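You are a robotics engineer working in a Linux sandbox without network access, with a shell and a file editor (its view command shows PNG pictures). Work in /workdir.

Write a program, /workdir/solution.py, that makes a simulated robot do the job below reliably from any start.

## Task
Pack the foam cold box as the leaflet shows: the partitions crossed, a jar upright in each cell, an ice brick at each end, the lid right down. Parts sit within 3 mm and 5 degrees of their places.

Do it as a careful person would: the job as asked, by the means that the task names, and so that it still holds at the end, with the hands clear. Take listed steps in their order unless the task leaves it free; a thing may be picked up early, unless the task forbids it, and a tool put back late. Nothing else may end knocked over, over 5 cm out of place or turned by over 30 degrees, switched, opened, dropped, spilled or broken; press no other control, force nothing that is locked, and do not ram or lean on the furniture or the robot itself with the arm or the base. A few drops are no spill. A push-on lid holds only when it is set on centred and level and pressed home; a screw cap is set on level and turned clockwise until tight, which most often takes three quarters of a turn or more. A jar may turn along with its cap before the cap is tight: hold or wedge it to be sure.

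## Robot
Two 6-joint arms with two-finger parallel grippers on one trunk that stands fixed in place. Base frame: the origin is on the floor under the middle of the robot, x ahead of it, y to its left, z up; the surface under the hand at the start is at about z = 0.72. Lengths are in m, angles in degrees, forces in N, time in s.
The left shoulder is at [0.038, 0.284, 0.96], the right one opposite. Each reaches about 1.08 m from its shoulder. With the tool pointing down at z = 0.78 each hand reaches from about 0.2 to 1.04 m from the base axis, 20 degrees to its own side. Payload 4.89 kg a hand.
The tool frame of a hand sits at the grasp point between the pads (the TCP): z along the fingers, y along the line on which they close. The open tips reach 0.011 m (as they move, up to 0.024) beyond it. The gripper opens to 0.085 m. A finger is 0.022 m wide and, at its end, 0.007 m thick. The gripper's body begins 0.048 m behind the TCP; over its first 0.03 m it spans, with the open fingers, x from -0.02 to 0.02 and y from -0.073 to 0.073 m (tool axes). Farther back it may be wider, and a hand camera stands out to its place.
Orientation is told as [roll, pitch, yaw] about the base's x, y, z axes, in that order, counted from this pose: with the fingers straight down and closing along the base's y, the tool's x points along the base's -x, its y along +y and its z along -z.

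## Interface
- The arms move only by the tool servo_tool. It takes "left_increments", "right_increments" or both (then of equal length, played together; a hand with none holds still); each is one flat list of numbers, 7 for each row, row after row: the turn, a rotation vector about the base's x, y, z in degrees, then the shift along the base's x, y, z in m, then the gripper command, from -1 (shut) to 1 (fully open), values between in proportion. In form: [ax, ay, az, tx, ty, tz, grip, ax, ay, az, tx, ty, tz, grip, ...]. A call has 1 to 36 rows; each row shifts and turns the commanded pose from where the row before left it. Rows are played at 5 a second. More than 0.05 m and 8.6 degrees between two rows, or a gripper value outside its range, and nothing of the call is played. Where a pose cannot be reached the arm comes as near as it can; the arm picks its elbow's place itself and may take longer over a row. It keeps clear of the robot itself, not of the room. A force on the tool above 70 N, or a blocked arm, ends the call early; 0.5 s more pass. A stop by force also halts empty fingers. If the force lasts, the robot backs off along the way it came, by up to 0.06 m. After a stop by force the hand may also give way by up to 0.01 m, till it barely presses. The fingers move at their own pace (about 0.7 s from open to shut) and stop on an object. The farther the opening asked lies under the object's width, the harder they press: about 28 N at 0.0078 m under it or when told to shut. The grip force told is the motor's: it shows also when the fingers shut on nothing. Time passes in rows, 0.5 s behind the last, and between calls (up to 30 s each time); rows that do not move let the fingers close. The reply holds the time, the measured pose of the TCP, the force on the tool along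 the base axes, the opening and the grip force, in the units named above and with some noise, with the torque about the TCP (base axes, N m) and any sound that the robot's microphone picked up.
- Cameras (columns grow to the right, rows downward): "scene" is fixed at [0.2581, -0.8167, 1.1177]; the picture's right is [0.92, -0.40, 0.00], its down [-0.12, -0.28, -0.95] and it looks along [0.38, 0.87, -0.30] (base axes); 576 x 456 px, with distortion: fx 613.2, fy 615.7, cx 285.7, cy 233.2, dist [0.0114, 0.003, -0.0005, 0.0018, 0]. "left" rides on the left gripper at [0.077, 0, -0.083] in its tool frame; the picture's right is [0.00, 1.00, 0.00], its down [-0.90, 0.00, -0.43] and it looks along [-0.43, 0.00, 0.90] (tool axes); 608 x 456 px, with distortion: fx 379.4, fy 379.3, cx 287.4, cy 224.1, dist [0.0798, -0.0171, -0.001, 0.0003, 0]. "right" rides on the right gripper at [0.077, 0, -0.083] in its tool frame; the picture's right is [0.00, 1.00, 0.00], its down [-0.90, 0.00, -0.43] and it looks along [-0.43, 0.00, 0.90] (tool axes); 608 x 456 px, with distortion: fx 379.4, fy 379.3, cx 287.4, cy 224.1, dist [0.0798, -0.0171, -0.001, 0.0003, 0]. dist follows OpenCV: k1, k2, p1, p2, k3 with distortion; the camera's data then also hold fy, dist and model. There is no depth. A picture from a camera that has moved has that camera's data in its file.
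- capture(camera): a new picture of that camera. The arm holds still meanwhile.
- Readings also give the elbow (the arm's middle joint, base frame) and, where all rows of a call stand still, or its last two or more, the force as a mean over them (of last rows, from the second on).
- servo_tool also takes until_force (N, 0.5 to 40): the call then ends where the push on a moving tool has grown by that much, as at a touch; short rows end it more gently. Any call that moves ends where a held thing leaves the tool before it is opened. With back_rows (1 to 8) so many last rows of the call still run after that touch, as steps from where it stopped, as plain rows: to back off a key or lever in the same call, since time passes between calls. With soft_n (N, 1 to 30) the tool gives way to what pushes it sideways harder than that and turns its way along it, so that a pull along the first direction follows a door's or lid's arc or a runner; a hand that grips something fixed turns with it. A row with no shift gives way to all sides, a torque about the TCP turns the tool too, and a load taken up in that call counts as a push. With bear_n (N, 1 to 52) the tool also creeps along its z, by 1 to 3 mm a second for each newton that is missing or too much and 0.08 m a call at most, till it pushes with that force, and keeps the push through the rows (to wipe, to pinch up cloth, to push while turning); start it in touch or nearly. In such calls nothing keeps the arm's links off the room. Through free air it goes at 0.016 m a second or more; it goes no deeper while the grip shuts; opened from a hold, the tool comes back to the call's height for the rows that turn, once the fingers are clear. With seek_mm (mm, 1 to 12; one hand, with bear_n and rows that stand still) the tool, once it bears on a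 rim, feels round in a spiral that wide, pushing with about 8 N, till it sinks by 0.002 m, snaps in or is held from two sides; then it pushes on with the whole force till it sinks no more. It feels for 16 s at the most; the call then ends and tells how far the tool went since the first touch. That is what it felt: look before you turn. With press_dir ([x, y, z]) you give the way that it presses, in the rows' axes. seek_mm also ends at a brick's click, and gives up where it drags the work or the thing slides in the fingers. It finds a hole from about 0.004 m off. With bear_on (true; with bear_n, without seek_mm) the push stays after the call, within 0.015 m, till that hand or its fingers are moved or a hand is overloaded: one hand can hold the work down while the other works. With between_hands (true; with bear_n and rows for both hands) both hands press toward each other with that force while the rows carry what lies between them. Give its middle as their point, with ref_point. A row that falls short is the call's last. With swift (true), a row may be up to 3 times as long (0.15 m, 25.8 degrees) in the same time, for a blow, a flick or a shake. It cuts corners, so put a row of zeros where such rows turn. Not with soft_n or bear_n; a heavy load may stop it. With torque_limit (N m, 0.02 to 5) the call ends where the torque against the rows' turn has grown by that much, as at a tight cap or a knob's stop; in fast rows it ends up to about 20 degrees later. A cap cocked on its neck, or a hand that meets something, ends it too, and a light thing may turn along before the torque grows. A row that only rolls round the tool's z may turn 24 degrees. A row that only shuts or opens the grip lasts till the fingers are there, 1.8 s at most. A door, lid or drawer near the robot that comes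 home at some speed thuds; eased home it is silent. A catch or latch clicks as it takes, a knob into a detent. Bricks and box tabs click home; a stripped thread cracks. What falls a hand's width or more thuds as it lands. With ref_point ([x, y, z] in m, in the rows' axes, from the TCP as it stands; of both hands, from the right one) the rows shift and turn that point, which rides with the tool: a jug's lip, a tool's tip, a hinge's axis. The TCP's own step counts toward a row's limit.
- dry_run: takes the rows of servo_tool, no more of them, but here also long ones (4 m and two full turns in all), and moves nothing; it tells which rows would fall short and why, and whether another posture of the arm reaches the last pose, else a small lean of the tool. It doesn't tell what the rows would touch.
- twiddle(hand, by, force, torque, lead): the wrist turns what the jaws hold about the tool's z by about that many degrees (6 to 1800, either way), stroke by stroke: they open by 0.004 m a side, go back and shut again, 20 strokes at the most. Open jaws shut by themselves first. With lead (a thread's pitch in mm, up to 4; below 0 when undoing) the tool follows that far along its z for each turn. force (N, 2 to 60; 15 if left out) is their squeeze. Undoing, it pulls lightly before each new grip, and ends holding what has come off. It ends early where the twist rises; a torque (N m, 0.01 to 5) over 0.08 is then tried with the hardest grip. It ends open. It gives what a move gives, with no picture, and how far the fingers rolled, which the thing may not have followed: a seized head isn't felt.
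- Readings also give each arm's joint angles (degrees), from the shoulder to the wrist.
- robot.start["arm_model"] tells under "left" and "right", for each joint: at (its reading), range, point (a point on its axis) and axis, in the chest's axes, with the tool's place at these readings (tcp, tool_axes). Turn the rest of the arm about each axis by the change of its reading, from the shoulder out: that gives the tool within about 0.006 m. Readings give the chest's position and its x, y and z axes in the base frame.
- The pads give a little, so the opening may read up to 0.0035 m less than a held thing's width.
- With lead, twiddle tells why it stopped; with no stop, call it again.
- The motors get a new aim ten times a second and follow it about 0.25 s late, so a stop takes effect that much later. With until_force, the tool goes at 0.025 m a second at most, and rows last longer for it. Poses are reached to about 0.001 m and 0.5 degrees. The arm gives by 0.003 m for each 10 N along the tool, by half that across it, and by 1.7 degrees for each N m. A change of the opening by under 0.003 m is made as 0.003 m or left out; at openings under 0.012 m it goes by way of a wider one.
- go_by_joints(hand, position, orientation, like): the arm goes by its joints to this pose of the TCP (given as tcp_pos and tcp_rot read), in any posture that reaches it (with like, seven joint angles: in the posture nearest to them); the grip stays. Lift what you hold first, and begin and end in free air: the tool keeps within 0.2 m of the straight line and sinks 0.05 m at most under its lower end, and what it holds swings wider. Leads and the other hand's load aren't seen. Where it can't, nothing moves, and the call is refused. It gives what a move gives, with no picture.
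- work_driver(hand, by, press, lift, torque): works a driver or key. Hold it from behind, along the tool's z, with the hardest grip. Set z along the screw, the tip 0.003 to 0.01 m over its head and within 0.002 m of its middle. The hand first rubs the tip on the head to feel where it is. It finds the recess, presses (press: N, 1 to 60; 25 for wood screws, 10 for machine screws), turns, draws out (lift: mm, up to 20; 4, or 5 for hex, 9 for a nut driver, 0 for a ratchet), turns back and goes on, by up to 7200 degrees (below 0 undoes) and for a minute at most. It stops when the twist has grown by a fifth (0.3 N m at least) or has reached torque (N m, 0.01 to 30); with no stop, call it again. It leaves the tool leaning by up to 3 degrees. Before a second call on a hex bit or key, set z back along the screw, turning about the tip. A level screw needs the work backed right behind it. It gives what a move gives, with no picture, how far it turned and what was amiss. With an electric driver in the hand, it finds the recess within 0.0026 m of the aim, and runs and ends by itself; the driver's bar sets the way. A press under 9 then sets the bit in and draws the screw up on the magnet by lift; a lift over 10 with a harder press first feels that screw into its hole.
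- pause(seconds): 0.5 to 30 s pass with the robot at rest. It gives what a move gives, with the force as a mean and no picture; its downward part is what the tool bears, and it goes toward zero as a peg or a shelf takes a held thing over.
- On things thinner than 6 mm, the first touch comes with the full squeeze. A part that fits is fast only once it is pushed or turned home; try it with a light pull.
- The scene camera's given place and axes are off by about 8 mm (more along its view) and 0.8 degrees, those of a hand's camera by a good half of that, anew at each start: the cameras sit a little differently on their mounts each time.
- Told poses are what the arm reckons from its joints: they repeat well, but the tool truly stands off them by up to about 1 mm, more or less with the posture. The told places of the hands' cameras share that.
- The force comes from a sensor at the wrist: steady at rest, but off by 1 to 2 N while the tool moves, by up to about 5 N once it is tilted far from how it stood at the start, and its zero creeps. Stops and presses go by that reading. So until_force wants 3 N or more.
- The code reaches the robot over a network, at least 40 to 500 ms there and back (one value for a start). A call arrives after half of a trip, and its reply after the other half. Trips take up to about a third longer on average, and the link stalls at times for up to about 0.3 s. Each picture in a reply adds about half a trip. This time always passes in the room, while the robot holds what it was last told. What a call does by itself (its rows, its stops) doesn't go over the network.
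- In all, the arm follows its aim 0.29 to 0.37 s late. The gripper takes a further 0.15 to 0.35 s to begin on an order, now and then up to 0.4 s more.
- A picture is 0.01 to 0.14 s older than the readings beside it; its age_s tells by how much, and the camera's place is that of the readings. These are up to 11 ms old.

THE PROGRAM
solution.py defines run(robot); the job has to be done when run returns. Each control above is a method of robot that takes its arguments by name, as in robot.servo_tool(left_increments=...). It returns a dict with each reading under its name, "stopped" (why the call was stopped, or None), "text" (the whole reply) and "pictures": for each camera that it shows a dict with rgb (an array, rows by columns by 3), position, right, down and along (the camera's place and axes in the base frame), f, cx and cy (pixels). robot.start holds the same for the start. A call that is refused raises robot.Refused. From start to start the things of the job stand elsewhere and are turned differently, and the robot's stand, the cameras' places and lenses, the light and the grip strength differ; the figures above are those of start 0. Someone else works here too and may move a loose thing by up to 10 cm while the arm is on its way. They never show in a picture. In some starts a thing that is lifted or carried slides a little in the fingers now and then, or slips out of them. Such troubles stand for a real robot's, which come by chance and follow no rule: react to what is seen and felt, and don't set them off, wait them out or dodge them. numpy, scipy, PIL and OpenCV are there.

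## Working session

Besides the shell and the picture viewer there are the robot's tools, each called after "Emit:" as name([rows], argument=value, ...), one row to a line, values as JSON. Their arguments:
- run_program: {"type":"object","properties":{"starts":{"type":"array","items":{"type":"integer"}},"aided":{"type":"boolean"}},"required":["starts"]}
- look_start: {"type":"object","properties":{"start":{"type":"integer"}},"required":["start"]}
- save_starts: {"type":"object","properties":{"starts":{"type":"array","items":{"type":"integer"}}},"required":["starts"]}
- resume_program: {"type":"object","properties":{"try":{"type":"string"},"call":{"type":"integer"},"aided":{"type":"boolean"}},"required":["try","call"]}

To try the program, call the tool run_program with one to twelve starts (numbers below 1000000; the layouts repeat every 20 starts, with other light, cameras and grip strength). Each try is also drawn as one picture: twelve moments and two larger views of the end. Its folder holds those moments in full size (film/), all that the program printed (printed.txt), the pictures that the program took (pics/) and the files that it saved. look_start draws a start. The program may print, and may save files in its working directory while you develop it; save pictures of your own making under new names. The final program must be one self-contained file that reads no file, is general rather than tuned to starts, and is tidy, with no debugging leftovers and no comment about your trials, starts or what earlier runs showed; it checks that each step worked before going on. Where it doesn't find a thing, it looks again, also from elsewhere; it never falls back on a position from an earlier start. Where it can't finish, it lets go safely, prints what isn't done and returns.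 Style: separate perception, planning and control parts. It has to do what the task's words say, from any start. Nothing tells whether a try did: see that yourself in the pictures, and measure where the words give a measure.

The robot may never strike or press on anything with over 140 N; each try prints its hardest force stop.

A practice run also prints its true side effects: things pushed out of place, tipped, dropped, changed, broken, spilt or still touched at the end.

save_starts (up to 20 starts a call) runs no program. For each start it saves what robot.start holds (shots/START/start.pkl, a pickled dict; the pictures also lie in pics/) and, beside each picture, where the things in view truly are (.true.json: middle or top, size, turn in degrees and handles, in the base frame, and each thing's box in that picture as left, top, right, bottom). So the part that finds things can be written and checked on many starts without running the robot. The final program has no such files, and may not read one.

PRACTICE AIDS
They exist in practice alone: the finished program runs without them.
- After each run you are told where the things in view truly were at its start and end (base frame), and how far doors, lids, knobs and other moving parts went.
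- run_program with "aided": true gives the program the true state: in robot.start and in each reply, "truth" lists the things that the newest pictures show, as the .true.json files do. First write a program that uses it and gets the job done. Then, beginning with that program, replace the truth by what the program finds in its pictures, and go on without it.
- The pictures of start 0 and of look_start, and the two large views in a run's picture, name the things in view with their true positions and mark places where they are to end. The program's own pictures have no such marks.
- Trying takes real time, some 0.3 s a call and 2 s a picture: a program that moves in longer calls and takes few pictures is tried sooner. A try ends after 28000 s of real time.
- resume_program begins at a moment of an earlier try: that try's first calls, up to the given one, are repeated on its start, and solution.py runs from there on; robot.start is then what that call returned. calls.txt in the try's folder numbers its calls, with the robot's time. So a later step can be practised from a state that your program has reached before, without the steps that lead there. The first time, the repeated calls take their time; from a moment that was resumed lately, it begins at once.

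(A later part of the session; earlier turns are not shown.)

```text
      CHG ('foam lid', (0.744, -0.091, 0.815), -91.0, 1)
l 218.3 [ 0.7439 -0.0904  0.85  ] at [0.7436, -0.0901, 0.8532] [0.2, 0.0, 89.1] F [0.3, -0.6, -0.3] w 0.0252 3.9 stopped in row 2 (left hand): the held thing left the tool; the comman []
      CHG ('blue ice brick', (0.745, 0.0, 0.769), -91.0, 0)
      CHG ('foam lid', (0.744, -0.092, 0.818), -91.0, 1)
SLIP ['chest axes: [[1.0, 0.0, 0.0], [0.0, 1.0, 0.0], [0.0, 0.0, 1.0]]', 'stopped in row 2 (left hand): the held thing left the tool; the commanded pose is now the measured one']
l 220.7 [ 0.7436 -0.0901  0.8532] at [0.7437, -0.0901, 0.8522] [0.2, 0.0, 89.1] F [0.6, -0.7, 0.4] w 0.0255 5.2  []
      CHG ('foam lid', (0.744, -0.092, 0.817), -91.0, 1)
l 222.3 [ 0.7436 -0.0901  0.8532] at [0.7438, -0.0901, 0.8522] [0.4, 0.0, 89.1] F [0.7, -0.6, 0.8] w 0.0255 5.8  []
      CHG ('blue ice brick', (0.742, -0.181, 0.769), -91.0, 0)
      CHG ('blue ice brick', (0.745, -0.001, 0.769), -91.0, 0)
      CHG ('crab roe jar', (0.772, -0.126, 0.77), -85.0, 0)
      CHG ('crab roe jar', (0.773, -0.056, 0.77), -84.0, 0)
      CHG ('foam cold box', (0.74, -0.092, 0.755), -91.0, 0)
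      CHG ('foam lid', (0.743, -0.091, 0.816), -91.0, 3)

start 3: the program ran to its end; ended at 213 s after 93 calls; force stops 0; side effects: cold lid is still touched; picture: runs/004_start3/film.png
truly, at the start (base frame, m): foam cold box middle [0.75, 0.06, 0.755], turned -90.0 degrees; short partition middle [0.627, 0.384, 0.754], turned -91.0 degrees; long partition middle [0.679, 0.383, 0.754], turned -91.0 degrees; crab roe jar middle [0.702, -0.145, 0.76], turned -94.0 degrees; crab roe jar middle [0.696, -0.228, 0.76], turned -94.0 degrees; crab roe jar middle [0.62, -0.139, 0.76], turned -94.0 degrees; crab roe jar middle [0.614, -0.223, 0.76], turned -94.0 degrees; blue ice brick middle [0.811, -0.154, 0.759], turned -94.0 degrees; blue ice brick middle [0.806, -0.234, 0.759], turned -94.0 degrees; foam lid middle [0.841, 0.386, 0.759], turned 164.0 degrees; jar tray middle [0.724, -0.188, 0.727], turned -94.0 degrees; new waybill label middle [0.695, -0.515, 0.795], turned -90.0 degrees; red tape gun middle [0.753, -0.386, 0.749], turned 2.0 degrees; label feeder middle [0.721, -0.515, 0.757], turned -90.0 degrees; partition rack middle [0.747, 0.382, 0.732], turned -91.0 degrees
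truly, at the end (base frame, m): foam cold box middle [0.749, 0.06, 0.755], turned -90.0 degrees; short partition middle [0.749, 0.06, 0.759], turned -180.0 degrees; crab roe jar middle [0.718, 0.025, 0.77], turned -97.0 degrees; crab roe jar middle [0.718, 0.095, 0.77], turned -97.0 degrees; crab roe jar middle [0.78, 0.025, 0.77], turned -94.0 degrees; blue ice brick middle [0.749, 0.151, 0.769], turned -90.0 degrees; blue ice brick middle [0.749, -0.031, 0.769], turned -90.0 degrees; foam lid middle [0.841, 0.386, 0.77], turned 164.0 degrees; partition rack middle [0.747, 0.382, 0.732], turned -91.0 degrees; new waybill label middle [0.695, -0.515, 0.795], turned -90.0 degrees; label feeder middle [0.721, -0.515, 0.757], turned -90.0 degrees; red tape gun middle [0.753, -0.386, 0.749], turned 2.0 degrees; jar tray middle [0.724, -0.188, 0.727], turned -94.0 degrees
.4, -2.7] w 0.0261 25.4  []
      CHG ('blue ice brick', (0.808, -0.235, 0.862), -94.0, 0)
r 181.6 [ 0.747  -0.0305  0.9   ] at [0.7474, -0.0312, 0.8998] [0.2, -12.3, 0.2] F [0.8, 0.0, -3.0] w 0.0261 25.2  []
      CHG ('blue ice brick', (0.749, -0.031, 0.861), -90.0, 1)
r 182.7 [ 0.747  -0.0305  0.875 ] at [0.7477, -0.0309, 0.8747] [0.2, -12.2, 0.2] F [0.6, 0.5, -2.2] w 0.0261 24.7  []
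      CHG ('blue ice brick', (0.749, -0.031, 0.836), -90.0, 1)
r 186.2 [ 0.747  -0.0305  0.8   ] at [0.7474, -0.0312, 0.8155] [0.2, -12.2, 0.1] F [0.9, 0.2, -2.8] w 0.0261 24.9 stopped in row 14 (right hand): the force on the tool changed by as mu []
      CHG ('blue ice brick', (0.749, -0.031, 0.777), -90.0, 1)
r 188.1 [ 0.7474 -0.0312  0.8155] at [0.7475, -0.0313, 0.8156] [0.2, -12.2, 0.1] F [0.2, -0.2, -0.9] w 0.0363 0.1  []
      CHG ('blue ice brick', (0.749, -0.031, 0.769), -90.0, 0)
r 189.7 [ 0.749  -0.0305  0.9   ] at [0.749, -0.0308, 0.8997] [0.2, -12.2, 0.1] F [0.9, 0.4, -1.3] w 0.0363 0.0  []
r 194.6 [ 0.5  -0.4   1.05] at [0.5002, -0.3998, 1.0499] [-0.1, -0.1, 0.0] F [0.2, 0.1, -0.5] w 0.0363 0.0  []
      CHG ('label feeder', (0.721, -0.515, 0.757), -90.0, 0)
      CHG ('new waybill label', (0.695, -0.515, 0.795), -90.0, 0)
l 201.4 [0.841 0.386 0.9  ] at [0.8407, 0.3861, 0.9002] [0.0, 0.5, 164.3] F [0.4, -0.5, -0.3] w 0.0601 0.0  []
l 202.9 [0.841 0.386 0.83 ] at [0.8409, 0.386, 0.8305] [0.0, 0.5, 164.3] F [0.4, -0.4, -0.2] w 0.0601 0.1  []
l 205.1 [0.841 0.386 0.797] at [0.8409, 0.3861, 0.7978] [0.0, 0.5, 164.3] F [0.5, -1.0, -0.4] w 0.0601 0.0  []
l 206.9 [0.841 0.386 0.797] at [0.841, 0.3861, 0.7979] [0.0, 0.5, 164.3] F [0.7, -0.8, -0.1] w 0.0287 0.0  []
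l 209.2 [0.841 0.386 0.797] at [0.841, 0.3861, 0.7981] [0.0, 0.5, 164.3] F [0.7, -0.9, 0.0] w 0.034 0.1  []
l 209.9 [0.841 0.386 0.89 ] at [0.8409, 0.3861, 0.8099] [0.0, 0.6, 164.3] F [0.5, -0.4, -0.8] w 0.0257 1.0 stopped in row 1 (left hand): the held thing left the tool; the comman []
      CHG ('foam lid', (0.841, 0.386, 0.771), 164.0, 0)
SLIP ['chest axes: [[1.0, 0.0, 0.0002], [0.0, 1.0, 0.0001], [-0.0002, -0.0001, 1.0]]', 'stopped in row 1 (left hand): the held thing left the tool; the commanded pose is now the measured one']
l 211.5 [0.8409 0.3861 0.8099] at [0.841, 0.3863, 0.8096] [0.0, 0.5, 164.3] F [0.4, -0.3, -0.7] w 0.0251 1.0  []
      CHG ('foam lid', (0.841, 0.386, 0.77), 164.0, 0)
l 213.1 [0.8409 0.3861 0.8099] at [0.841, 0.3863, 0.8096] [0.0, 0.5, 164.3] F [0.4, -0.4, -0.8] w 0.0251 0.8  []

start 4: the program ran to its end; ended at 221 s after 96 calls; force stops 0; side effects: cold lid is still touched; picture: runs/004_start4/film.png
truly, at the start (base frame, m): foam cold box middle [0.757, 0.059, 0.755], turned -83.0 degrees; short partition middle [0.607, 0.386, 0.754], turned -90.0 degrees; long partition middle [0.659, 0.387, 0.754], turned -90.0 degrees; crab roe jar middle [0.712, -0.159, 0.76], turned -83.0 degrees; crab roe jar middle [0.722, -0.243, 0.76], turned -83.0 degrees; crab roe jar middle [0.631, -0.169, 0.76], turned -83.0 degrees; crab roe jar middle [0.64, -0.252, 0.76], turned -83.0 degrees; blue ice brick middle [0.822, -0.149, 0.759], turned -83.0 degrees; blue ice brick middle [0.831, -0.228, 0.759], turned -83.0 degrees; foam lid middle [0.821, 0.423, 0.759], turned -37.0 degrees; new waybill label middle [0.695, -0.515, 0.795], turned -90.0 degrees; red tape gun middle [0.753, -0.386, 0.749], turned 2.0 degrees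; label feeder middle [0.721, -0.515, 0.757], turned -90.0 degrees; jar tray middle [0.742, -0.198, 0.727], turned -83.0 degrees; partition rack middle [0.727, 0.387, 0.732], turned -90.0 degrees
truly, at the end (base frame, m): foam cold box middle [0.758, 0.059, 0.755], turned -83.0 degrees; foam lid middle [0.757, 0.058, 0.817], turned -83.0 degrees; cold box leaflet middle [1.036, 0.015, 0.853], turned -85.0 degrees; jar tray middle [0.742, -0.198, 0.727], turned -83.0 degrees; new waybill label middle [0.695, -0.515, 0.795], turned -90.0 degrees; partition rack middle [0.727, 0.387, 0.732], turned -90.0 degrees; label feeder middle [0.721, -0.515, 0.757], turned -90.0 degrees; red tape gun middle [0.753, -0.386, 0.749], turned 2.0 degrees
 -0.031, 0.769), -83.0, 0)
r 191.0 [ 0.768  -0.0308  0.9   ] at [0.7671, -0.0308, 0.8997] [0.0, -11.9, 6.7] F [0.2, 0.8, -0.1] w 0.0364 0.1  []
r 196.0 [ 0.5  -0.4   1.05] at [0.4994, -0.4001, 1.05] [0.2, 0.1, 0.4] F [0.8, 0.6, 0.1] w 0.0364 0.0  []
      CHG ('label feeder', (0.721, -0.515, 0.757), -90.0, 0)
      CHG ('new waybill label', (0.695, -0.515, 0.795), -90.0, 0)
l 201.9 [0.821 0.423 0.9  ] at [0.8198, 0.4224, 0.9002] [-0.2, -0.1, 143.0] F [-0.6, 0.0, 0.1] w 0.0605 0.1  []
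l 203.4 [0.821 0.423 0.83 ] at [0.8199, 0.4226, 0.83] [-0.2, -0.1, 143.0] F [0.0, 0.4, 0.5] w 0.0605 0.2  []
l 205.6 [0.821 0.423 0.797] at [0.8199, 0.4222, 0.7973] [-0.2, -0.1, 143.0] F [0.0, -0.2, 0.4] w 0.0605 0.0  []
l 207.5 [0.821 0.423 0.797] at [0.8199, 0.4222, 0.7974] [-0.2, -0.1, 143.0] F [0.2, -0.2, 0.5] w 0.0292 0.0  []
l 209.1 [0.821 0.423 0.797] at [0.8199, 0.4223, 0.7975] [-0.2, -0.1, 143.0] F [0.2, 0.1, 1.3] w 0.0248 2.0  []
      CHG ('foam lid', (0.82, 0.422, 0.759), -37.0, 0)
l 210.6 [0.821 0.423 0.89 ] at [0.8195, 0.4221, 0.8902] [-0.2, -0.1, 143.0] F [0.2, 0.4, -0.1] w 0.0245 0.6  []
      CHG ('foam lid', (0.819, 0.422, 0.852), -37.0, 0)
l 214.6 [0.757 0.059 0.89 ] at [0.7561, 0.0581, 0.8899] [-0.2, -0.1, 97.2] F [-0.2, 0.0, -0.1] w 0.0245 1.3  []
      CHG ('cold box leaflet', (1.036, 0.015, 0.853), -85.0, 0)
      CHG ('foam lid', (0.756, 0.058, 0.851), -83.0, 0)
      CHG ('jar tray', (0.742, -0.198, 0.727), -83.0, 0)
l 215.5 [0.757 0.059 0.885] at [0.756, 0.0581, 0.8854] [-0.1, -0.1, 97.2] F [-0.1, 0.2, 0.2] w 0.0248 0.7  []
      CHG ('foam lid', (0.756, 0.058, 0.847), -83.0, 0)
l 218.0 [0.757 0.059 0.83 ] at [0.7561, 0.0581, 0.8501] [-0.2, -0.1, 97.0] F [-0.8, -0.3, 0.9] w 0.0259 5.4 stopped in row 9 (left hand): the held thing left the tool; the comman []
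      CHG ('foam lid', (0.757, 0.058, 0.815), -83.0, 2)
SLIP ['chest axes: [[1.0, 0.0, -0.0001], [0.0, 1.0, 0.0], [0.0001, 0.0, 1.0]]', 'stopped in row 9 (left hand): the held thing left the tool; the commanded pose is now the measured one']
l 219.5 [0.7561 0.0581 0.8501] at [0.7565, 0.0581, 0.8524] [-0.2, 0.0, 97.2] F [-0.7, 0.0, 0.0] w 0.0256 4.5  []
      CHG ('blue ice brick', (0.769, -0.031, 0.769), -83.0, 0)
      CHG ('crab roe jar', (0.784, 0.098, 0.77), -76.0, 0)
      CHG ('foam cold box', (0.758, 0.059, 0.755), -83.0, 0)
      CHG ('foam lid', (0.757, 0.058, 0.817), -83.0, 1)
l 220.9 [0.7561 0.0581 0.8501] at [0.7566, 0.0581, 0.8524] [-0.2, -0.1, 97.2] F [0.2, 0.1, 0.1] w 0.0256 4.1  []

start 5: the program ran to its end; ended at 238 s after 100 calls; force stops 0; side effects: cold lid is still touched; picture: runs/004_start5/film.png
truly, at the start (base frame, m): foam cold box middle [0.74, 0.009, 0.755], turned -122.0 degrees; short partition middle [0.639, 0.331, 0.754], turned -87.0 degrees; long partition middle [0.691, 0.333, 0.754], turned -87.0 degrees; crab roe jar middle [0.697, -0.215, 0.76], turned -87.0 degrees; crab roe jar middle [0.701, -0.299, 0.76], turned -87.0 degrees; crab roe jar middle [0.615, -0.219, 0.76], turned -87.0 degrees; crab roe jar middle [0.619, -0.303, 0.76], turned -87.0 degrees; blue ice brick middle [0.807, -0.212, 0.759], turned -87.0 degrees; blue ice brick middle [0.811, -0.291, 0.759], turned -87.0 degrees; foam lid middle [0.8, 0.374, 0.759], turned -95.0 degrees; new waybill label middle [0.695, -0.565, 0.795], turned -90.0 degrees; red tape gun middle [0.753, -0.436, 0.749], turned 2.0 degrees; label feeder middle [0.721, -0.565, 0.757], turned -90.0 degrees; jar tray middle [0.724, -0.256, 0.727],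 turned -87.0 degrees; partition rack middle [0.759, 0.337, 0.732], turned -87.0 degrees
truly, at the end (base frame, m): foam cold box middle [0.74, 0.01, 0.755], turned -122.0 degrees; foam lid middle [0.74, 0.01, 0.817], turned -122.0 degrees; jar tray middle [0.724, -0.256, 0.727], turned -87.0 degrees; cold box leaflet middle [1.08, -0.059, 0.853], turned -90.0 degrees; partition rack middle [0.759, 0.337, 0.732], turned -87.0 degrees; new waybill label middle [0.695, -0.565, 0.795], turned -90.0 degrees; label feeder middle [0.721, -0.565, 0.757], turned -90.0 degrees; red tape gun middle [0.753, -0.436, 0.749], turned 2.0 degrees
  []
r 209.3 [ 0.5  -0.4   1.05] at [0.4999, -0.4006, 1.05] [-0.2, -0.1, -0.1] F [1.0, 0.3, -0.1] w 0.0364 0.0  []
      CHG ('label feeder', (0.721, -0.565, 0.757), -90.0, 0)
      CHG ('new waybill label', (0.695, -0.565, 0.795), -90.0, 0)
l 213.4 [0.801 0.374 0.9  ] at [0.8006, 0.3742, 0.8997] [0.2, 0.1, 86.1] F [-0.2, 0.0, 0.1] w 0.0603 0.0  []
l 215.2 [0.801 0.374 0.83 ] at [0.8004, 0.3736, 0.8301] [0.2, 0.1, 86.1] F [0.2, 0.2, 0.5] w 0.0603 0.1  []
l 217.5 [0.801 0.374 0.797] at [0.801, 0.3736, 0.7974] [0.1, 0.1, 86.1] F [0.2, 0.4, 0.3] w 0.0603 0.0  []
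l 219.7 [0.801 0.374 0.797] at [0.8009, 0.3736, 0.7974] [0.1, 0.1, 86.1] F [-0.1, 0.0, 0.5] w 0.0291 0.0  []
l 221.6 [0.801 0.374 0.797] at [0.801, 0.3736, 0.7975] [0.1, 0.1, 86.1] F [0.0, 0.1, 1.0] w 0.0252 1.7  []
l 223.3 [0.801 0.374 0.89 ] at [0.8005, 0.3736, 0.8902] [0.1, 0.1, 86.1] F [0.3, 0.1, -1.3] w 0.0247 0.5  []
      CHG ('foam lid', (0.8, 0.374, 0.852), -94.0, 0)
l 227.4 [0.74 0.01 0.89] at [0.7392, 0.0096, 0.8896] [0.0, 0.1, 58.5] F [0.3, 0.6, -0.6] w 0.0247 0.8  []
      CHG ('cold box leaflet', (1.08, -0.059, 0.853), -90.0, 0)
      CHG ('foam lid', (0.74, 0.01, 0.851), -122.0, 0)
l 228.5 [0.74  0.01  0.885] at [0.7392, 0.0099, 0.8854] [0.0, 0.1, 58.5] F [0.2, 0.6, -0.5] w 0.0247 1.3  []
      CHG ('foam lid', (0.74, 0.01, 0.847), -122.0, 0)
l 231.1 [0.74 0.01 0.83] at [0.7396, 0.0096, 0.8526] [0.0, 0.1, 58.4] F [-0.2, 0.6, 0.1] w 0.0255 2.3 stopped in row 9 (left hand): the held thing left the tool; the comman []
      CHG ('foam lid', (0.74, 0.01, 0.817), -122.0, 0)
SLIP ['chest axes: [[1.0, 0.0, 0.0], [0.0, 1.0, 0.0], [0.0, 0.0, 1.0]]', 'stopped in row 9 (left hand): the held thing left the tool; the commanded pose is now the measured one']
l 232.8 [0.7396 0.0096 0.8526] at [0.7397, 0.0097, 0.853] [0.0, 0.1, 58.5] F [0.5, -0.1, -0.3] w 0.0255 2.3  []
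l 234.3 [0.7396 0.0096 0.8526] at [0.7397, 0.0097, 0.8531] [0.0, 0.1, 58.5] F [0.0, 0.3, -0.2] w 0.0255 2.8 stopped in row 1 (left hand): the held thing left the tool; the comman []
      CHG ('crab roe jar', (0.785, 0.023, 0.77), -119.0, 0)
SLIP ['chest axes: [[1.0, 0.0, 0.0], [0.0, 1.0, 0.0], [0.0, 0.0, 1.0]]', 'stopped in row 1 (left hand): the held thing left the tool; the commanded pose is now the measured one']
l 236.0 [0.7397 0.0097 0.8531] at [0.7396, 0.0098, 0.8532] [0.0, 0.1, 58.5] F [0.4, 0.3, 0.1] w 0.0255 3.0  []
l 238.1 [0.7397 0.0097 0.8531] at [0.7396, 0.0098, 0.8531] [0.0, 0.1, 58.5] F [-0.1, 0.1, 0.2] w 0.0255 2.5  []

start 6: the program ran to its end; ended at 214 s after 97 calls; force stops 0; side effects: cold lid is still touched; picture: runs/004_start6/film.png
truly, at the start (base frame, m): foam cold box middle [0.7, 0.101, 0.755], turned -90.0 degrees; short partition middle [0.552, 0.43, 0.754], turned -88.0 degrees; long partition middle [0.604, 0.431, 0.754], turned -88.0 degrees; crab roe jar middle [0.696, -0.115, 0.76], turned -89.0 degrees; crab roe jar middle [0.698, -0.199, 0.76], turned -89.0 degrees; crab roe jar middle [0.614, -0.117, 0.76], turned -89.0 degrees; crab roe jar middle [0.616, -0.201, 0.76], turned -89.0 degrees; blue ice brick middle [0.806, -0.114, 0.759], turned -89.0 degrees; blue ice brick middle [0.808, -0.194, 0.759], turned -89.0 degrees; foam lid middle [0.73, 0.435, 0.759], turned -88.0 degrees; new waybill label middle [0.645, -0.465, 0.795], turned -90.0 degrees; red tape gun middle [0.703, -0.336, 0.749], turned 2.0 degrees; label feeder middle [0.671, -0.465, 0.757], turned -90.0 degrees; jar tray middle [0.722, -0.156, 0.727], turned -89.0 degrees; partition rack middle [0.672, 0.434, 0.732],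 turned -88.0 degrees; orange t-shirt middle [1.045, -0.386, 0.748], its own corners (two of the hem, then the upper outer ends) [[0.982, -0.368, 0.722], [1.01, -0.456, 0.722], [1.041, -0.483, 0.721], [1.001, -0.304, 0.721]], the middle of its top edge [1.145, -0.407, 0.722], 21% lying open
truly, at the end (base frame, m): foam cold box middle [0.7, 0.101, 0.755], turned -90.0 degrees; foam lid middle [0.7, 0.101, 0.818], turned -90.0 degrees; jar tray middle [0.722, -0.156, 0.727], turned -89.0 degrees; new waybill label middle [0.645, -0.465, 0.795], turned -90.0 degrees; cold box leaflet middle [1.008, -0.013, 0.853], turned -96.0 degrees; label feeder middle [0.671, -0.465, 0.757], turned -90.0 degrees; partition rack middle [0.672, 0.434, 0.732], turned -88.0 degrees; red tape gun middle [0.703, -0.336, 0.749], turned 2.0 degrees
 -0.465, 0.757), -90.0, 0)
      CHG ('new waybill label', (0.645, -0.465, 0.795), -90.0, 0)
l 194.7 [0.73  0.435 0.9  ] at [0.7295, 0.4355, 0.9008] [-0.1, 0.1, 92.1] F [-0.2, -0.6, -0.1] w 0.0605 0.0  []
l 196.2 [0.73  0.435 0.83 ] at [0.7297, 0.4355, 0.8301] [-0.1, 0.1, 92.0] F [0.0, -0.4, 0.2] w 0.0605 0.1  []
l 198.3 [0.73  0.435 0.797] at [0.7295, 0.4352, 0.7973] [-0.1, 0.1, 92.0] F [-0.9, -0.2, 0.5] w 0.0605 0.0  []
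l 200.2 [0.73  0.435 0.797] at [0.7295, 0.4353, 0.7974] [-0.1, 0.1, 92.0] F [-0.5, -0.1, 0.6] w 0.029 0.0  []
l 201.9 [0.73  0.435 0.797] at [0.7295, 0.4353, 0.7974] [-0.1, 0.1, 92.0] F [-0.7, -0.2, 0.6] w 0.0248 2.1  []
      CHG ('foam lid', (0.729, 0.435, 0.759), -88.0, 0)
l 203.3 [0.73  0.435 0.89 ] at [0.7296, 0.4351, 0.8902] [-0.1, 0.1, 92.0] F [0.4, -0.2, -0.5] w 0.0248 1.3  []
      CHG ('foam lid', (0.73, 0.435, 0.852), -88.0, 0)
l 207.0 [0.7   0.101 0.89 ] at [0.6995, 0.1007, 0.8904] [0.2, -0.1, 90.1] F [-0.3, -0.1, -0.4] w 0.0245 0.3  []
      CHG ('cold box leaflet', (1.008, -0.013, 0.853), -96.0, 0)
      CHG ('foam lid', (0.699, 0.101, 0.852), -90.0, 0)
      CHG ('jar tray', (0.722, -0.156, 0.727), -89.0, 0)
l 207.9 [0.7   0.101 0.885] at [0.6997, 0.1006, 0.8852] [0.2, -0.1, 90.1] F [0.0, -0.9, -0.2] w 0.0245 1.0  []
      CHG ('foam lid', (0.699, 0.101, 0.847), -90.0, 0)
l 210.3 [0.7   0.101 0.83 ] at [0.7006, 0.1003, 0.853] [0.1, 0.0, 89.9] F [-0.4, -0.8, 0.3] w 0.0255 4.6 stopped in row 9 (left hand): the held thing left the tool; the comman []
      CHG ('crab roe jar', (0.669, 0.065, 0.77), -88.0, 0)
      CHG ('foam lid', (0.7, 0.101, 0.817), -90.0, 0)
SLIP ['chest axes: [[1.0, 0.0, 0.0], [0.0, 1.0, 0.0], [0.0, 0.0, 1.0]]', 'stopped in row 9 (left hand): the held thing left the tool; the commanded pose is now the measured one']
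l 211.6 [0.7006 0.1003 0.853 ] at [0.7005, 0.1004, 0.8538] [0.0, 0.0, 89.9] F [-1.2, -0.5, 1.6] w 0.0255 4.9 stopped in row 4 (left hand): the held thing left the tool; the comman []
      CHG ('foam lid', (0.7, 0.101, 0.818), -90.0, 0)
SLIP ['chest axes: [[1.0, 0.0, 0.0], [0.0, 1.0, 0.0], [0.0, 0.0, 1.0]]', 'stopped in row 4 (left hand): the held thing left the tool; the commanded pose is now the measured one']
l 213.1 [0.7005 0.1004 0.8538] at [0.7005, 0.1004, 0.8538] [0.0, 0.0, 89.9] F [-1.1, -0.4, 0.9] w 0.0252 4.0  []
l 214.4 [0.7005 0.1004 0.8538] at [0.7005, 0.1004, 0.8538] [0.0, 0.0, 89.9] F [-0.8, -1.0, 0.1] w 0.0252 3.9  []
      CHG ('blue ice brick', (0.701, 0.01, 0.769), -90.0, 0)

start 7: the program ran to its end; ended at 247 s after 93 calls; force stops 0; side effects: cold lid is still touched; picture: runs/004_start7/film.png
truly, at the start (base frame, m): foam cold box middle [0.72, 0.003, 0.755], turned -81.0 degrees; short partition middle [0.622, 0.342, 0.754], turned -92.0 degrees; long partition middle [0.674, 0.34, 0.754], turned -92.0 degrees; crab roe jar middle [0.731, -0.215, 0.76], turned -90.0 degrees; crab roe jar middle [0.731, -0.299, 0.76], turned -90.0 degrees; crab roe jar middle [0.649, -0.215, 0.76], turned -90.0 degrees; crab roe jar middle [0.649, -0.299, 0.76], turned -90.0 degrees; blue ice brick middle [0.841, -0.218, 0.759], turned -90.0 degrees; blue ice brick middle [0.841, -0.298, 0.759], turned -90.0 degrees; foam lid middle [0.8, 0.335, 0.759], turned -92.0 degrees; new waybill label middle [0.695, -0.565, 0.795], turned -90.0 degrees; label feeder middle [0.721, -0.565, 0.757], turned -90.0 degrees; red tape gun middle [0.753, -0.436, 0.749], turned 2.0 degrees; jar tray middle [0.756, -0.258, 0.727], turned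 -90.0 degrees; partition rack middle [0.742, 0.338, 0.732], turned -92.0 degrees
truly, at the end (base frame, m): foam cold box middle [0.72, 0.003, 0.755], turned -81.0 degrees; short partition middle [0.72, 0.003, 0.759], turned -171.0 degrees; long partition middle [0.72, 0.003, 0.759], turned -81.0 degrees; crab roe jar middle [0.684, 0.031, 0.77], turned -84.0 degrees; crab roe jar middle [0.695, -0.036, 0.77], turned -85.0 degrees; crab roe jar middle [0.746, 0.044, 0.77], turned -81.0 degrees; crab roe jar middle [0.757, -0.027, 0.77], turned -81.0 degrees; blue ice brick middle [0.707, 0.093, 0.769], turned -81.0 degrees; blue ice brick middle [0.735, -0.086, 0.769], turned -81.0 degrees; foam lid middle [0.8, 0.335, 0.759], turned -92.0 degrees; partition rack middle [0.742, 0.338, 0.732], turned -92.0 degrees; new waybill label middle [0.695, -0.565, 0.795], turned -90.0 degrees; label feeder middle [0.721, -0.565, 0.757], turned -90.0 degrees; red tape gun middle [0.753, -0.436, 0.749], turned 2.0 degrees; jar tray middle [0.756, -0.258, 0.727], turned -90.0 degrees
867, 0.8997] [0.2, -12.1, 9.3] F [-1.0, 1.0, -2.2] w 0.0258 29.7  []
      CHG ('blue ice brick', (0.734, -0.086, 0.862), -81.0, 0)
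r 213.9 [ 0.7322 -0.0867  0.875 ] at [0.7319, -0.0868, 0.8745] [0.2, -12.2, 9.3] F [-0.3, 1.4, -2.1] w 0.0258 29.3  []
      CHG ('blue ice brick', (0.734, -0.086, 0.836), -81.0, 0)
r 217.7 [ 0.7322 -0.0867  0.8   ] at [0.7317, -0.0868, 0.8152] [0.1, -12.1, 9.3] F [-0.7, 0.9, 0.5] w 0.0258 29.6 stopped in row 14 (right hand): the force on the tool changed by as mu []
      CHG ('blue ice brick', (0.734, -0.086, 0.775), -81.0, 0)
r 219.7 [ 0.7317 -0.0868  0.8152] at [0.7317, -0.0867, 0.8153] [0.1, -12.1, 9.3] F [-0.6, 1.1, -0.3] w 0.0365 0.1  []
      CHG ('blue ice brick', (0.735, -0.086, 0.769), -81.0, 0)
r 221.7 [ 0.7342 -0.0864  0.9   ] at [0.7342, -0.0867, 0.8995] [0.1, -12.1, 9.3] F [-0.1, 1.0, 0.2] w 0.0365 0.0  []
r 226.4 [ 0.5  -0.4   1.05] at [0.4996, -0.3999, 1.0497] [-0.2, -0.2, 0.1] F [0.6, 0.5, -0.5] w 0.0365 0.1  []
      CHG ('label feeder', (0.721, -0.565, 0.757), -90.0, 0)
      CHG ('new waybill label', (0.695, -0.565, 0.795), -90.0, 0)
l 230.7 [0.8   0.335 0.9  ] at [0.8005, 0.3351, 0.9007] [-0.3, -0.2, 88.5] F [-0.3, -0.1, -0.2] w 0.06 0.1  []
l 232.6 [0.8   0.335 0.83 ] at [0.8002, 0.335, 0.8304] [-0.3, -0.2, 88.4] F [-0.1, 0.0, -0.4] w 0.06 0.1  []
l 235.0 [0.8   0.335 0.797] at [0.8003, 0.3353, 0.7979] [-0.3, -0.2, 88.4] F [-0.2, -0.2, -0.4] w 0.06 0.1  []
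l 237.3 [0.8   0.335 0.797] at [0.8002, 0.3353, 0.7978] [-0.3, -0.2, 88.4] F [-0.2, 0.0, -0.5] w 0.0289 0.1  []
l 239.9 [0.8   0.335 0.797] at [0.8002, 0.3353, 0.7979] [-0.3, -0.2, 88.4] F [0.0, -0.2, -0.4] w 0.0296 1.6 stopped in row 3 (left hand): the held thing left the tool; the comman []
SLIP ['chest axes: [[1.0, 0.0, 0.0], [0.0, 1.0, 0.0], [0.0, 0.0, 1.0]]', 'stopped in row 3 (left hand): the held thing left the tool; the commanded pose is now the measured one']
l 241.3 [0.8002 0.3353 0.7979] at [0.8002, 0.3353, 0.798] [-0.3, -0.2, 88.4] F [-0.1, -0.2, -0.4] w 0.0346 1.2 stopped in row 4 (left hand): the held thing left the tool; the comman []
SLIP ['chest axes: [[1.0, 0.0, 0.0], [0.0, 1.0, 0.0], [0.0, 0.0, 1.0]]', 'stopped in row 4 (left hand): the held thing left the tool; the commanded pose is now the measured one']
l 243.2 [0.8002 0.3353 0.798 ] at [0.8002, 0.3353, 0.798] [-0.3, -0.2, 88.3] F [-0.2, -0.5, -0.4] w 0.0251 0.6  []
l 246.3 [0.8002 0.3353 0.798 ] at [0.8002, 0.3353, 0.7981] [-0.3, -0.2, 88.3] F [-0.2, -0.1, -0.4] w 0.0251 0.1  []

start 8: the program ran to its end; ended at 233 s after 99 calls; force stops 0; side effects: none; picture: runs/004_start8/film.png
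truly, at the start (base frame, m): foam cold box middle [0.724, -0.045, 0.755], turned -89.0 degrees; short partition middle [0.604, 0.292, 0.754], turned -91.0 degrees; long partition middle [0.656, 0.292, 0.754], turned -91.0 degrees; crab roe jar middle [0.662, -0.249, 0.76], turned -94.0 degrees; crab roe jar middle [0.657, -0.332, 0.76], turned -94.0 degrees; crab roe jar middle [0.581, -0.243, 0.76], turned -94.0 degrees; crab roe jar middle [0.575, -0.327, 0.76], turned -94.0 degrees; blue ice brick middle [0.772, -0.258, 0.759], turned -94.0 degrees; blue ice brick middle [0.767, -0.338, 0.759], turned -94.0 degrees; foam lid middle [0.824, 0.328, 0.758], turned 86.0 degrees; red tape gun middle [0.704, -0.486, 0.749], turned 2.0 degrees; new waybill label middle [0.645, -0.615, 0.795], turned -90.0 degrees; label feeder middle [0.671, -0.615, 0.757], turned -90.0 degrees; jar tray middle [0.684, -0.292, 0.727], turned -94.0 degrees; partition rack middle [0.724, 0.291, 0.732], turned -91.0 degrees
truly, at the end (base frame, m): foam cold box middle [0.724, -0.045, 0.755], turned -89.0 degrees; short partition middle [0.724, -0.046, 0.759], turned -179.0 degrees; long partition middle [0.724, -0.046, 0.759], turned -89.0 degrees; crab roe jar middle [0.696, -0.081, 0.77], turned -95.0 degrees; blue ice brick middle [0.722, 0.046, 0.769], turned -89.0 degrees; foam lid middle [0.724, -0.045, 0.812], turned 91.0 degrees; jar tray middle [0.684, -0.292, 0.727], turned -94.0 degrees; cold box leaflet middle [1.027, -0.125, 0.853], turned -102.0 degrees; new waybill label middle [0.645, -0.615, 0.795], turned -90.0 degrees; red tape gun middle [0.704, -0.486, 0.749], turned 2.0 degrees; label feeder middle [0.671, -0.615, 0.757], turned -90.0 degrees; partition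 rack middle [0.723, 0.291, 0.732], turned -91.0 degrees
4 0.328 0.83 ] at [0.8237, 0.3283, 0.8301] [0.2, -0.1, 86.0] F [0.2, -0.5, 0.3] w 0.0603 0.0  []
l 206.5 [0.824 0.328 0.797] at [0.8236, 0.3281, 0.7967] [0.2, -0.1, 86.0] F [0.7, 0.0, -0.4] w 0.0603 0.0  []
l 208.6 [0.824 0.328 0.797] at [0.8236, 0.3281, 0.7968] [0.2, -0.1, 86.0] F [0.8, -0.2, -0.2] w 0.0291 0.2  []
l 210.4 [0.824 0.328 0.797] at [0.8237, 0.328, 0.7971] [0.2, -0.1, 85.9] F [0.7, -0.3, 0.6] w 0.0252 2.1  []
      CHG ('foam lid', (0.823, 0.328, 0.759), 86.0, 2)
l 212.0 [0.824 0.328 0.89 ] at [0.8234, 0.3281, 0.8898] [0.2, -0.1, 86.0] F [0.1, 0.1, -1.4] w 0.0247 0.9  []
      CHG ('foam lid', (0.823, 0.328, 0.851), 86.0, 1)
l 216.3 [ 0.724 -0.045  0.89 ] at [0.7235, -0.0452, 0.8896] [-0.2, -0.1, 91.0] F [0.6, 0.2, -0.7] w 0.0247 0.8  []
      CHG ('cold box leaflet', (1.027, -0.125, 0.853), -102.0, 0)
      CHG ('foam lid', (0.723, -0.046, 0.851), 91.0, 1)
l 217.3 [ 0.724 -0.045  0.885] at [0.7235, -0.045, 0.8853] [-0.1, 0.0, 91.0] F [0.5, -0.6, -0.5] w 0.0247 1.4  []
      CHG ('foam lid', (0.723, -0.045, 0.847), 91.0, 1)
l 219.9 [ 0.724 -0.045  0.83 ] at [0.7233, -0.0451, 0.851] [-0.1, 0.0, 91.0] F [-0.2, -0.9, -3.9] w 0.026 5.0 stopped in row 9 (left hand): the force on the tool changed by as much []
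      CHG ('foam lid', (0.723, -0.045, 0.815), 91.0, 1)
l 222.3 [ 0.7233 -0.0451  0.851 ] at [0.7235, -0.045, 0.8512] [-0.2, 0.0, 91.0] F [0.8, 0.1, 0.4] w 0.0497 0.1  []
      CHG ('foam lid', (0.724, -0.045, 0.815), 91.0, 1)
l 223.5 [ 0.724 -0.045  0.885] at [0.7243, -0.045, 0.8878] [-0.2, 0.0, 91.0] F [0.3, 0.0, -0.6] w 0.0497 0.1  []
l 225.6 [ 0.724 -0.045  0.885] at [0.7242, -0.0452, 0.8876] [-0.2, 0.0, 91.0] F [0.2, 0.1, -0.7] w 0.0 27.6  []
l 227.9 [ 0.724 -0.045  0.85 ] at [0.7245, -0.0452, 0.8651] [-0.2, 0.0, 91.0] F [0.4, 0.1, 0.0] w 0.0 28.0 stopped in row 8 (left hand): the force on the tool changed by as much []
      CHG ('foam lid', (0.724, -0.045, 0.811), 91.0, 0)
l 229.9 [ 0.724 -0.045  0.85 ] at [0.7248, -0.0452, 0.8605] [-0.4, 0.0, 91.0] F [1.1, -0.4, 1.3] w 0.0 28.1 stopped in row 4 (left hand): the force on the tool changed by as much []
      CHG ('foam lid', (0.724, -0.046, 0.809), 91.0, 0)
l 231.3 [ 0.724 -0.045  0.85 ] at [0.7244, -0.045, 0.8583] [-0.4, 0.2, 91.0] F [1.2, -0.3, 16.8] w 0.0 26.7  []
      CHG ('foam lid', (0.724, -0.045, 0.808), 91.0, 0)
l 233.2 [ 0.724 -0.045  0.95 ] at [0.7226, -0.0445, 0.9494] [0.0, 0.2, 91.0] F [0.4, 0.3, -0.8] w 0.0 27.9  []
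      CHG ('foam lid', (0.724, -0.045, 0.812), 91.0, 0)

start 9: the program ran to its end; ended at 225 s after 99 calls; force stops 0; side effects: none; picture: runs/004_start9/film.png
truly, at the start (base frame, m): foam cold box middle [0.78, 0.05, 0.755], turned -79.0 degrees; short partition middle [0.655, 0.409, 0.754], turned -92.0 degrees; long partition middle [0.707, 0.408, 0.754], turned -92.0 degrees; crab roe jar middle [0.716, -0.16, 0.76], turned -89.0 degrees; crab roe jar middle [0.717, -0.244, 0.76], turned -89.0 degrees; crab roe jar middle [0.634, -0.161, 0.76], turned -89.0 degrees; crab roe jar middle [0.635, -0.245, 0.76], turned -89.0 degrees; blue ice brick middle [0.826, -0.161, 0.759], turned -89.0 degrees; blue ice brick middle [0.827, -0.241, 0.759], turned -89.0 degrees; foam lid middle [0.872, 0.418, 0.759], turned -25.0 degrees; partition rack middle [0.775, 0.406, 0.732], turned -92.0 degrees; red tape gun middle [0.753, -0.386, 0.749], turned 2.0 degrees; new waybill label middle [0.695, -0.515, 0.795], turned -90.0 degrees; jar tray middle [0.742, -0.202, 0.727], turned -89.0 degrees; label feeder middle [0.721, -0.515, 0.757], turned -90.0 degrees; cold box leaflet middle [1.026, 0.007, 0.853], turned -88.0 degrees
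truly, at the end (base frame, m): foam cold box middle [0.78, 0.05, 0.755], turned -79.0 degrees; short partition middle [0.78, 0.05, 0.759], turned -169.0 degrees; long partition middle [0.78, 0.05, 0.759], turned -79.0 degrees; foam lid middle [0.781, 0.05, 0.812], turned -79.0 degrees; cold box leaflet middle [1.026, 0.007, 0.853], turned -88.0 degrees; new waybill label middle [0.695, -0.515, 0.795], turned -90.0 degrees; jar tray middle [0.742, -0.202, 0.727], turned -89.0 degrees; label feeder middle [0.721, -0.515, 0.757], turned -90.0 degrees; red tape gun middle [0.753, -0.386, 0.749], turned 2.0 degrees; partition rack middle [0.775, 0.406, 0.732], turned -92.0 degrees
97] at [0.8716, 0.4181, 0.7967] [0.2, 0.0, 154.8] F [0.1, -0.6, 0.1] w 0.0605 0.1  []
      CHG ('red brake roller', (0.92, 0.411, 0.358), -90.0, 0)
l 202.4 [0.872 0.418 0.797] at [0.8716, 0.4182, 0.7967] [0.2, 0.0, 154.8] F [0.4, -0.2, 0.2] w 0.0292 0.2  []
l 204.1 [0.872 0.418 0.797] at [0.8716, 0.4182, 0.7967] [0.2, 0.0, 154.8] F [0.1, -0.2, -0.1] w 0.0248 1.5  []
      CHG ('foam lid', (0.873, 0.418, 0.759), -25.0, 0)
l 205.6 [0.872 0.418 0.89 ] at [0.8719, 0.4183, 0.8899] [0.2, 0.0, 154.8] F [0.4, -0.1, -0.9] w 0.0248 0.6  []
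      CHG ('foam lid', (0.873, 0.419, 0.852), -25.0, 0)
l 209.7 [0.78 0.05 0.89] at [0.7801, 0.0498, 0.8902] [0.2, 0.2, 101.0] F [0.2, 0.8, -0.7] w 0.0244 0.7  []
      CHG ('foam lid', (0.781, 0.05, 0.852), -79.0, 0)
      CHG ('jar tray', (0.742, -0.202, 0.727), -89.0, 0)
l 210.7 [0.78  0.05  0.885] at [0.7799, 0.05, 0.8849] [0.3, 0.2, 101.0] F [0.4, -0.1, -0.3] w 0.0244 1.5  []
      CHG ('foam lid', (0.78, 0.05, 0.847), -79.0, 0)
l 213.1 [0.78 0.05 0.83] at [0.7799, 0.0499, 0.8546] [0.0, -0.1, 101.1] F [0.1, -0.2, -0.7] w 0.0252 3.2 stopped in row 9 (left hand): the force on the tool changed by as much []
      CHG ('foam lid', (0.781, 0.05, 0.819), -79.0, 0)
l 214.9 [0.7799 0.0499 0.8546] at [0.7798, 0.05, 0.8544] [-0.1, -0.1, 101.1] F [0.1, -0.1, 0.0] w 0.05 0.2  []
      CHG ('foam lid', (0.781, 0.05, 0.815), -79.0, 2)
l 216.0 [0.78  0.05  0.885] at [0.7793, 0.0507, 0.8852] [-0.1, -0.1, 101.1] F [0.4, 0.3, -0.6] w 0.05 0.2  []
l 217.9 [0.78  0.05  0.885] at [0.7795, 0.0505, 0.885] [0.0, -0.1, 101.1] F [0.2, 0.1, -0.5] w 0.0 25.9  []
l 220.0 [0.78 0.05 0.85] at [0.7795, 0.0503, 0.8665] [0.0, -0.2, 101.1] F [0.2, -0.1, 0.2] w 0.0 25.1 stopped in row 7 (left hand): the force on the tool changed by as much []
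      CHG ('foam lid', (0.781, 0.05, 0.812), -79.0, 0)
l 221.7 [0.78 0.05 0.85] at [0.7801, 0.0498, 0.8625] [0.0, -0.1, 101.1] F [-0.9, 0.5, 3.3] w 0.0 35.2 stopped in row 4 (left hand): the force on the tool changed by as much []
      CHG ('blue ice brick', (0.798, -0.04, 0.769), -79.0, 0)
      CHG ('crab roe jar', (0.806, 0.092, 0.77), -79.0, 0)
      CHG ('foam lid', (0.781, 0.049, 0.81), -79.0, 0)
l 223.0 [0.78 0.05 0.85] at [0.7798, 0.0499, 0.8582] [-0.3, 0.0, 101.1] F [-0.5, -0.1, 16.4] w 0.0 34.8  []
      CHG ('foam lid', (0.781, 0.05, 0.808), -79.0, 0)
l 224.7 [0.78 0.05 0.95] at [0.7794, 0.0504, 0.949] [0.0, -0.1, 101.1] F [-0.1, 0.4, -0.1] w 0.0 25.4  []
      CHG ('foam lid', (0.781, 0.05, 0.812), -79.0, 0)

start 10: the program ran to its end; ended at 215 s after 93 calls; force stops 0; side effects: cold lid is still touched; picture: runs/004_start10/film.png
truly, at the start (base frame, m): foam cold box middle [0.682, -0.051, 0.755], turned -99.0 degrees; short partition middle [0.58, 0.307, 0.754], turned -90.0 degrees; long partition middle [0.632, 0.307, 0.754], turned -90.0 degrees; crab roe jar middle [0.678, -0.257, 0.76], turned -88.0 degrees; crab roe jar middle [0.681, -0.341, 0.76], turned -88.0 degrees; crab roe jar middle [0.596, -0.259, 0.76], turned -88.0 degrees; crab roe jar middle [0.599, -0.343, 0.76], turned -88.0 degrees; blue ice brick middle [0.788, -0.255, 0.759], turned -88.0 degrees; blue ice brick middle [0.791, -0.335, 0.759], turned -88.0 degrees; foam lid middle [0.758, 0.308, 0.759], turned -90.0 degrees; red tape gun middle [0.703, -0.486, 0.749], turned 2.0 degrees; jar tray middle [0.705, -0.298, 0.727], turned -88.0 degrees; new waybill label middle [0.645, -0.615, 0.795], turned -90.0 degrees; label feeder middle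 [0.671, -0.615, 0.757], turned -90.0 degrees; partition rack middle [0.7, 0.307, 0.732], turned -90.0 degrees
truly, at the end (base frame, m): foam cold box middle [0.682, -0.05, 0.755], turned -99.0 degrees; short partition middle [0.681, -0.05, 0.759], turned 171.0 degrees; long partition middle [0.682, -0.05, 0.759], turned -99.0 degrees; crab roe jar middle [0.658, -0.011, 0.77], turned -97.0 degrees; crab roe jar middle [0.646, -0.08, 0.77], turned -97.0 degrees; crab roe jar middle [0.719, -0.021, 0.77], turned -97.0 degrees; crab roe jar middle [0.708, -0.09, 0.77], turned -97.0 degrees; blue ice brick middle [0.697, 0.039, 0.769], turned -99.0 degrees; blue ice brick middle [0.669, -0.14, 0.769], turned -99.0 degrees; foam lid middle [0.756, 0.308, 0.759], turned -91.0 degrees; partition rack middle [0.699, 0.307, 0.732], turned -90.0 degrees; new waybill label middle [0.645, -0.615, 0.795], turned -90.0 degrees; red tape gun middle [0.703, -0.486, 0.749], turned 2.0 degrees; cold box leaflet middle [1.031, 0.015, 0.853], turned -94.0 degrees; jar tray middle [0.705, -0.298, 0.727], turned -88.0 degrees; label feeder middle [0.671, -0.615, 0.757], turned -90.0 degrees
 (0.793, -0.335, 0.861), -88.0, 0)
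r 186.2 [ 0.6659 -0.1391  0.9   ] at [0.6657, -0.1397, 0.8991] [0.0, -11.9, -9.3] F [0.4, -0.7, -1.4] w 0.026 26.0  []
      CHG ('blue ice brick', (0.669, -0.14, 0.861), -99.0, 0)
      CHG ('cold box leaflet', (1.031, 0.015, 0.853), -94.0, 0)
r 187.4 [ 0.6659 -0.1391  0.875 ] at [0.6661, -0.1398, 0.874] [0.0, -11.9, -9.3] F [0.5, -0.1, -0.8] w 0.026 25.4  []
      CHG ('blue ice brick', (0.669, -0.141, 0.836), -99.0, 0)
r 190.8 [ 0.6659 -0.1391  0.8   ] at [0.6661, -0.1395, 0.8157] [0.0, -11.9, -9.3] F [0.4, -0.3, -1.2] w 0.026 25.4 stopped in row 14 (right hand): the force on the tool changed by as mu []
      CHG ('blue ice brick', (0.669, -0.14, 0.778), -99.0, 0)
r 192.9 [ 0.6661 -0.1395  0.8157] at [0.6662, -0.1395, 0.8158] [0.0, -11.9, -9.3] F [0.3, -0.7, 0.7] w 0.0364 0.1  []
      CHG ('blue ice brick', (0.669, -0.14, 0.769), -99.0, 0)
r 194.5 [ 0.6678 -0.1394  0.9   ] at [0.6674, -0.1391, 0.8999] [0.0, -11.9, -9.3] F [0.4, -0.5, 0.2] w 0.0364 0.1  []
r 198.3 [ 0.5  -0.4   1.05] at [0.5001, -0.4003, 1.0503] [0.1, 0.0, -0.1] F [0.7, 0.2, 0.4] w 0.0364 0.1  []
      CHG ('label feeder', (0.671, -0.615, 0.757), -90.0, 0)
      CHG ('new waybill label', (0.645, -0.615, 0.795), -90.0, 0)
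l 202.5 [0.757 0.308 0.9  ] at [0.7571, 0.3084, 0.8996] [0.1, 0.0, 89.5] F [0.0, -0.1, 0.4] w 0.06 0.0  []
      CHG ('cold box leaflet', (1.031, 0.015, 0.853), -94.0, 0)
l 204.2 [0.757 0.308 0.83 ] at [0.7573, 0.3086, 0.8301] [0.1, 0.0, 89.5] F [0.1, -0.1, 1.0] w 0.06 0.1  []
l 206.4 [0.757 0.308 0.797] at [0.757, 0.3084, 0.7969] [0.1, 0.0, 89.5] F [0.0, 0.6, 0.1] w 0.06 0.0  []
l 208.4 [0.757 0.308 0.797] at [0.7569, 0.3083, 0.7969] [0.1, 0.0, 89.5] F [-0.1, 0.4, 0.2] w 0.0288 0.0  []
l 210.8 [0.757 0.308 0.797] at [0.7569, 0.3083, 0.7972] [0.1, 0.0, 89.5] F [-0.2, 0.1, 0.4] w 0.0228 19.5  []
      CHG ('foam lid', (0.756, 0.308, 0.759), -91.0, 0)
l 211.6 [0.757 0.308 0.89 ] at [0.7571, 0.3085, 0.8087] [0.1, 0.0, 89.5] F [-0.9, -0.1, 2.0] w 0.0256 2.8 stopped in row 1 (left hand): the held thing left the tool; the comman []
SLIP ['chest axes: [[1.0, 0.0, 0.0001], [0.0, 1.0, 0.0001], [-0.0001, -0.0001, 1.0]]', 'stopped in row 1 (left hand): the held thing left the tool; the commanded pose is now the measured one']
l 213.2 [0.7571 0.3085 0.8087] at [0.757, 0.3085, 0.8087] [0.1, 0.0, 89.5] F [0.2, 0.3, -0.3] w 0.0248 1.5  []
l 215.0 [0.7571 0.3085 0.8087] at [0.7571, 0.3085, 0.8087] [0.1, 0.0, 89.5] F [0.1, 0.5, -0.5] w 0.0248 1.4  []

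start 11: the program ran to its end; ended at 216 s after 96 calls; force stops 0; side effects: cold lid is still touched; picture: runs/004_start11/film.png
truly, at the start (base frame, m): foam cold box middle [0.735, -0.044, 0.755], turned -87.0 degrees; short partition middle [0.57, 0.312, 0.754], turned -94.0 degrees; long partition middle [0.622, 0.308, 0.754], turned -94.0 degrees; crab roe jar middle [0.648, -0.247, 0.76], turned -87.0 degrees; crab roe jar middle [0.652, -0.331, 0.76], turned -87.0 degrees; crab roe jar middle [0.566, -0.251, 0.76], turned -87.0 degrees; crab roe jar middle [0.57, -0.335, 0.76], turned -87.0 degrees; blue ice brick middle [0.758, -0.244, 0.759], turned -87.0 degrees; blue ice brick middle [0.762, -0.324, 0.759], turned -87.0 degrees; foam lid middle [0.783, 0.288, 0.759], turned 89.0 degrees; new waybill label middle [0.645, -0.615, 0.795], turned -90.0 degrees; red tape gun middle [0.704, -0.486, 0.749], turned 2.0 degrees; label feeder middle [0.671, -0.615, 0.757], turned -90.0 degrees; partition rack middle [0.689, 0.303, 0.732], turned -94.0 degrees; jar tray middle [0.675, -0.288, 0.727], turned -87.0 degrees
truly, at the end (base frame, m): foam cold box middle [0.735, -0.045, 0.755], turned -87.0 degrees; foam lid middle [0.734, -0.042, 0.819], turned 93.0 degrees; jar tray middle [0.675, -0.288, 0.727], turned -87.0 degrees; cold box leaflet middle [1.016, -0.128, 0.853], turned -88.0 degrees; new waybill label middle [0.645, -0.615, 0.795], turned -90.0 degrees; partition rack middle [0.69, 0.303, 0.732], turned -94.0 degrees; red tape gun middle [0.704, -0.486, 0.749], turned 2.0 degrees; label feeder middle [0.671, -0.615, 0.757], turned -90.0 degrees
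348, 0.8996] [0.0, -11.8, 3.2] F [0.3, -0.1, -0.1] w 0.0364 0.0  []
r 193.0 [ 0.5  -0.4   1.05] at [0.4997, -0.4004, 1.0491] [0.0, 0.2, -0.3] F [0.0, -0.1, -0.1] w 0.0364 0.0  []
      CHG ('label feeder', (0.671, -0.615, 0.757), -90.0, 0)
      CHG ('new waybill label', (0.645, -0.615, 0.795), -90.0, 0)
l 196.9 [0.783 0.288 0.9  ] at [0.7825, 0.2865, 0.8997] [0.4, -0.1, 89.3] F [-1.3, 0.2, -0.3] w 0.0605 0.0  []
l 198.5 [0.783 0.288 0.83 ] at [0.7819, 0.2867, 0.8299] [0.4, -0.2, 89.3] F [-0.3, -0.6, -0.2] w 0.0605 0.2  []
l 200.7 [0.783 0.288 0.797] at [0.7821, 0.2868, 0.7971] [0.4, -0.2, 89.3] F [-0.7, -0.9, 0.6] w 0.0605 0.0  []
l 202.6 [0.783 0.288 0.797] at [0.782, 0.2868, 0.7972] [0.4, -0.2, 89.3] F [-0.7, -0.7, 0.7] w 0.0291 0.1  []
l 204.5 [0.783 0.288 0.797] at [0.7821, 0.2868, 0.7974] [0.4, -0.3, 89.2] F [-0.2, -0.2, 1.0] w 0.0249 1.7  []
      CHG ('foam lid', (0.782, 0.288, 0.759), 89.0, 0)
l 206.1 [0.783 0.288 0.89 ] at [0.7818, 0.287, 0.8906] [0.4, -0.2, 89.3] F [-0.4, -0.1, -1.4] w 0.0249 1.6  []
      CHG ('foam lid', (0.782, 0.289, 0.852), 89.0, 0)
l 209.8 [ 0.735 -0.044  0.89 ] at [0.7341, -0.0456, 0.8899] [0.5, -0.4, 93.1] F [-0.3, 0.3, -1.0] w 0.0244 0.8  []
      CHG ('cold box leaflet', (1.016, -0.128, 0.853), -88.0, 0)
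      CHG ('foam lid', (0.733, -0.044, 0.851), 93.0, 0)
l 210.8 [ 0.735 -0.044  0.885] at [0.7345, -0.0454, 0.885] [0.5, -0.4, 93.1] F [-0.3, -1.0, -0.2] w 0.0244 1.3  []
      CHG ('foam lid', (0.734, -0.044, 0.846), 93.0, 0)
l 213.1 [ 0.735 -0.044  0.83 ] at [0.7351, -0.0457, 0.8548] [0.2, -0.4, 93.0] F [0.5, 1.0, 0.3] w 0.0255 4.8 stopped in row 9 (left hand): the held thing left the tool; the comman []
      CHG ('blue ice brick', (0.74, -0.135, 0.769), -86.0, 0)
      CHG ('crab roe jar', (0.706, -0.081, 0.77), -85.0, 0)
      CHG ('foam cold box', (0.735, -0.045, 0.755), -87.0, 0)
      CHG ('foam lid', (0.734, -0.044, 0.818), 93.0, 1)
      CHG ('short partition', (0.735, -0.045, 0.759), -177.0, 0)
SLIP ['chest axes: [[1.0, 0.0, 0.0], [0.0, 1.0, 0.0], [0.0, 0.0, 1.0]]', 'stopped in row 9 (left hand): the held thing left the tool; the commanded pose is now the measured one']
l 214.7 [ 0.7351 -0.0457  0.8548] at [0.7347, -0.0456, 0.856] [0.3, -0.4, 93.0] F [0.3, 0.3, 0.6] w 0.0252 4.0  []
      CHG ('foam lid', (0.734, -0.043, 0.819), 93.0, 0)
l 216.1 [ 0.7351 -0.0457  0.8548] at [0.7347, -0.0456, 0.8561] [0.4, -0.4, 93.0] F [0.4, -0.1, 0.1] w 0.0252 3.2  []
      CHG ('foam lid', (0.734, -0.042, 0.819), 93.0, 0)
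```

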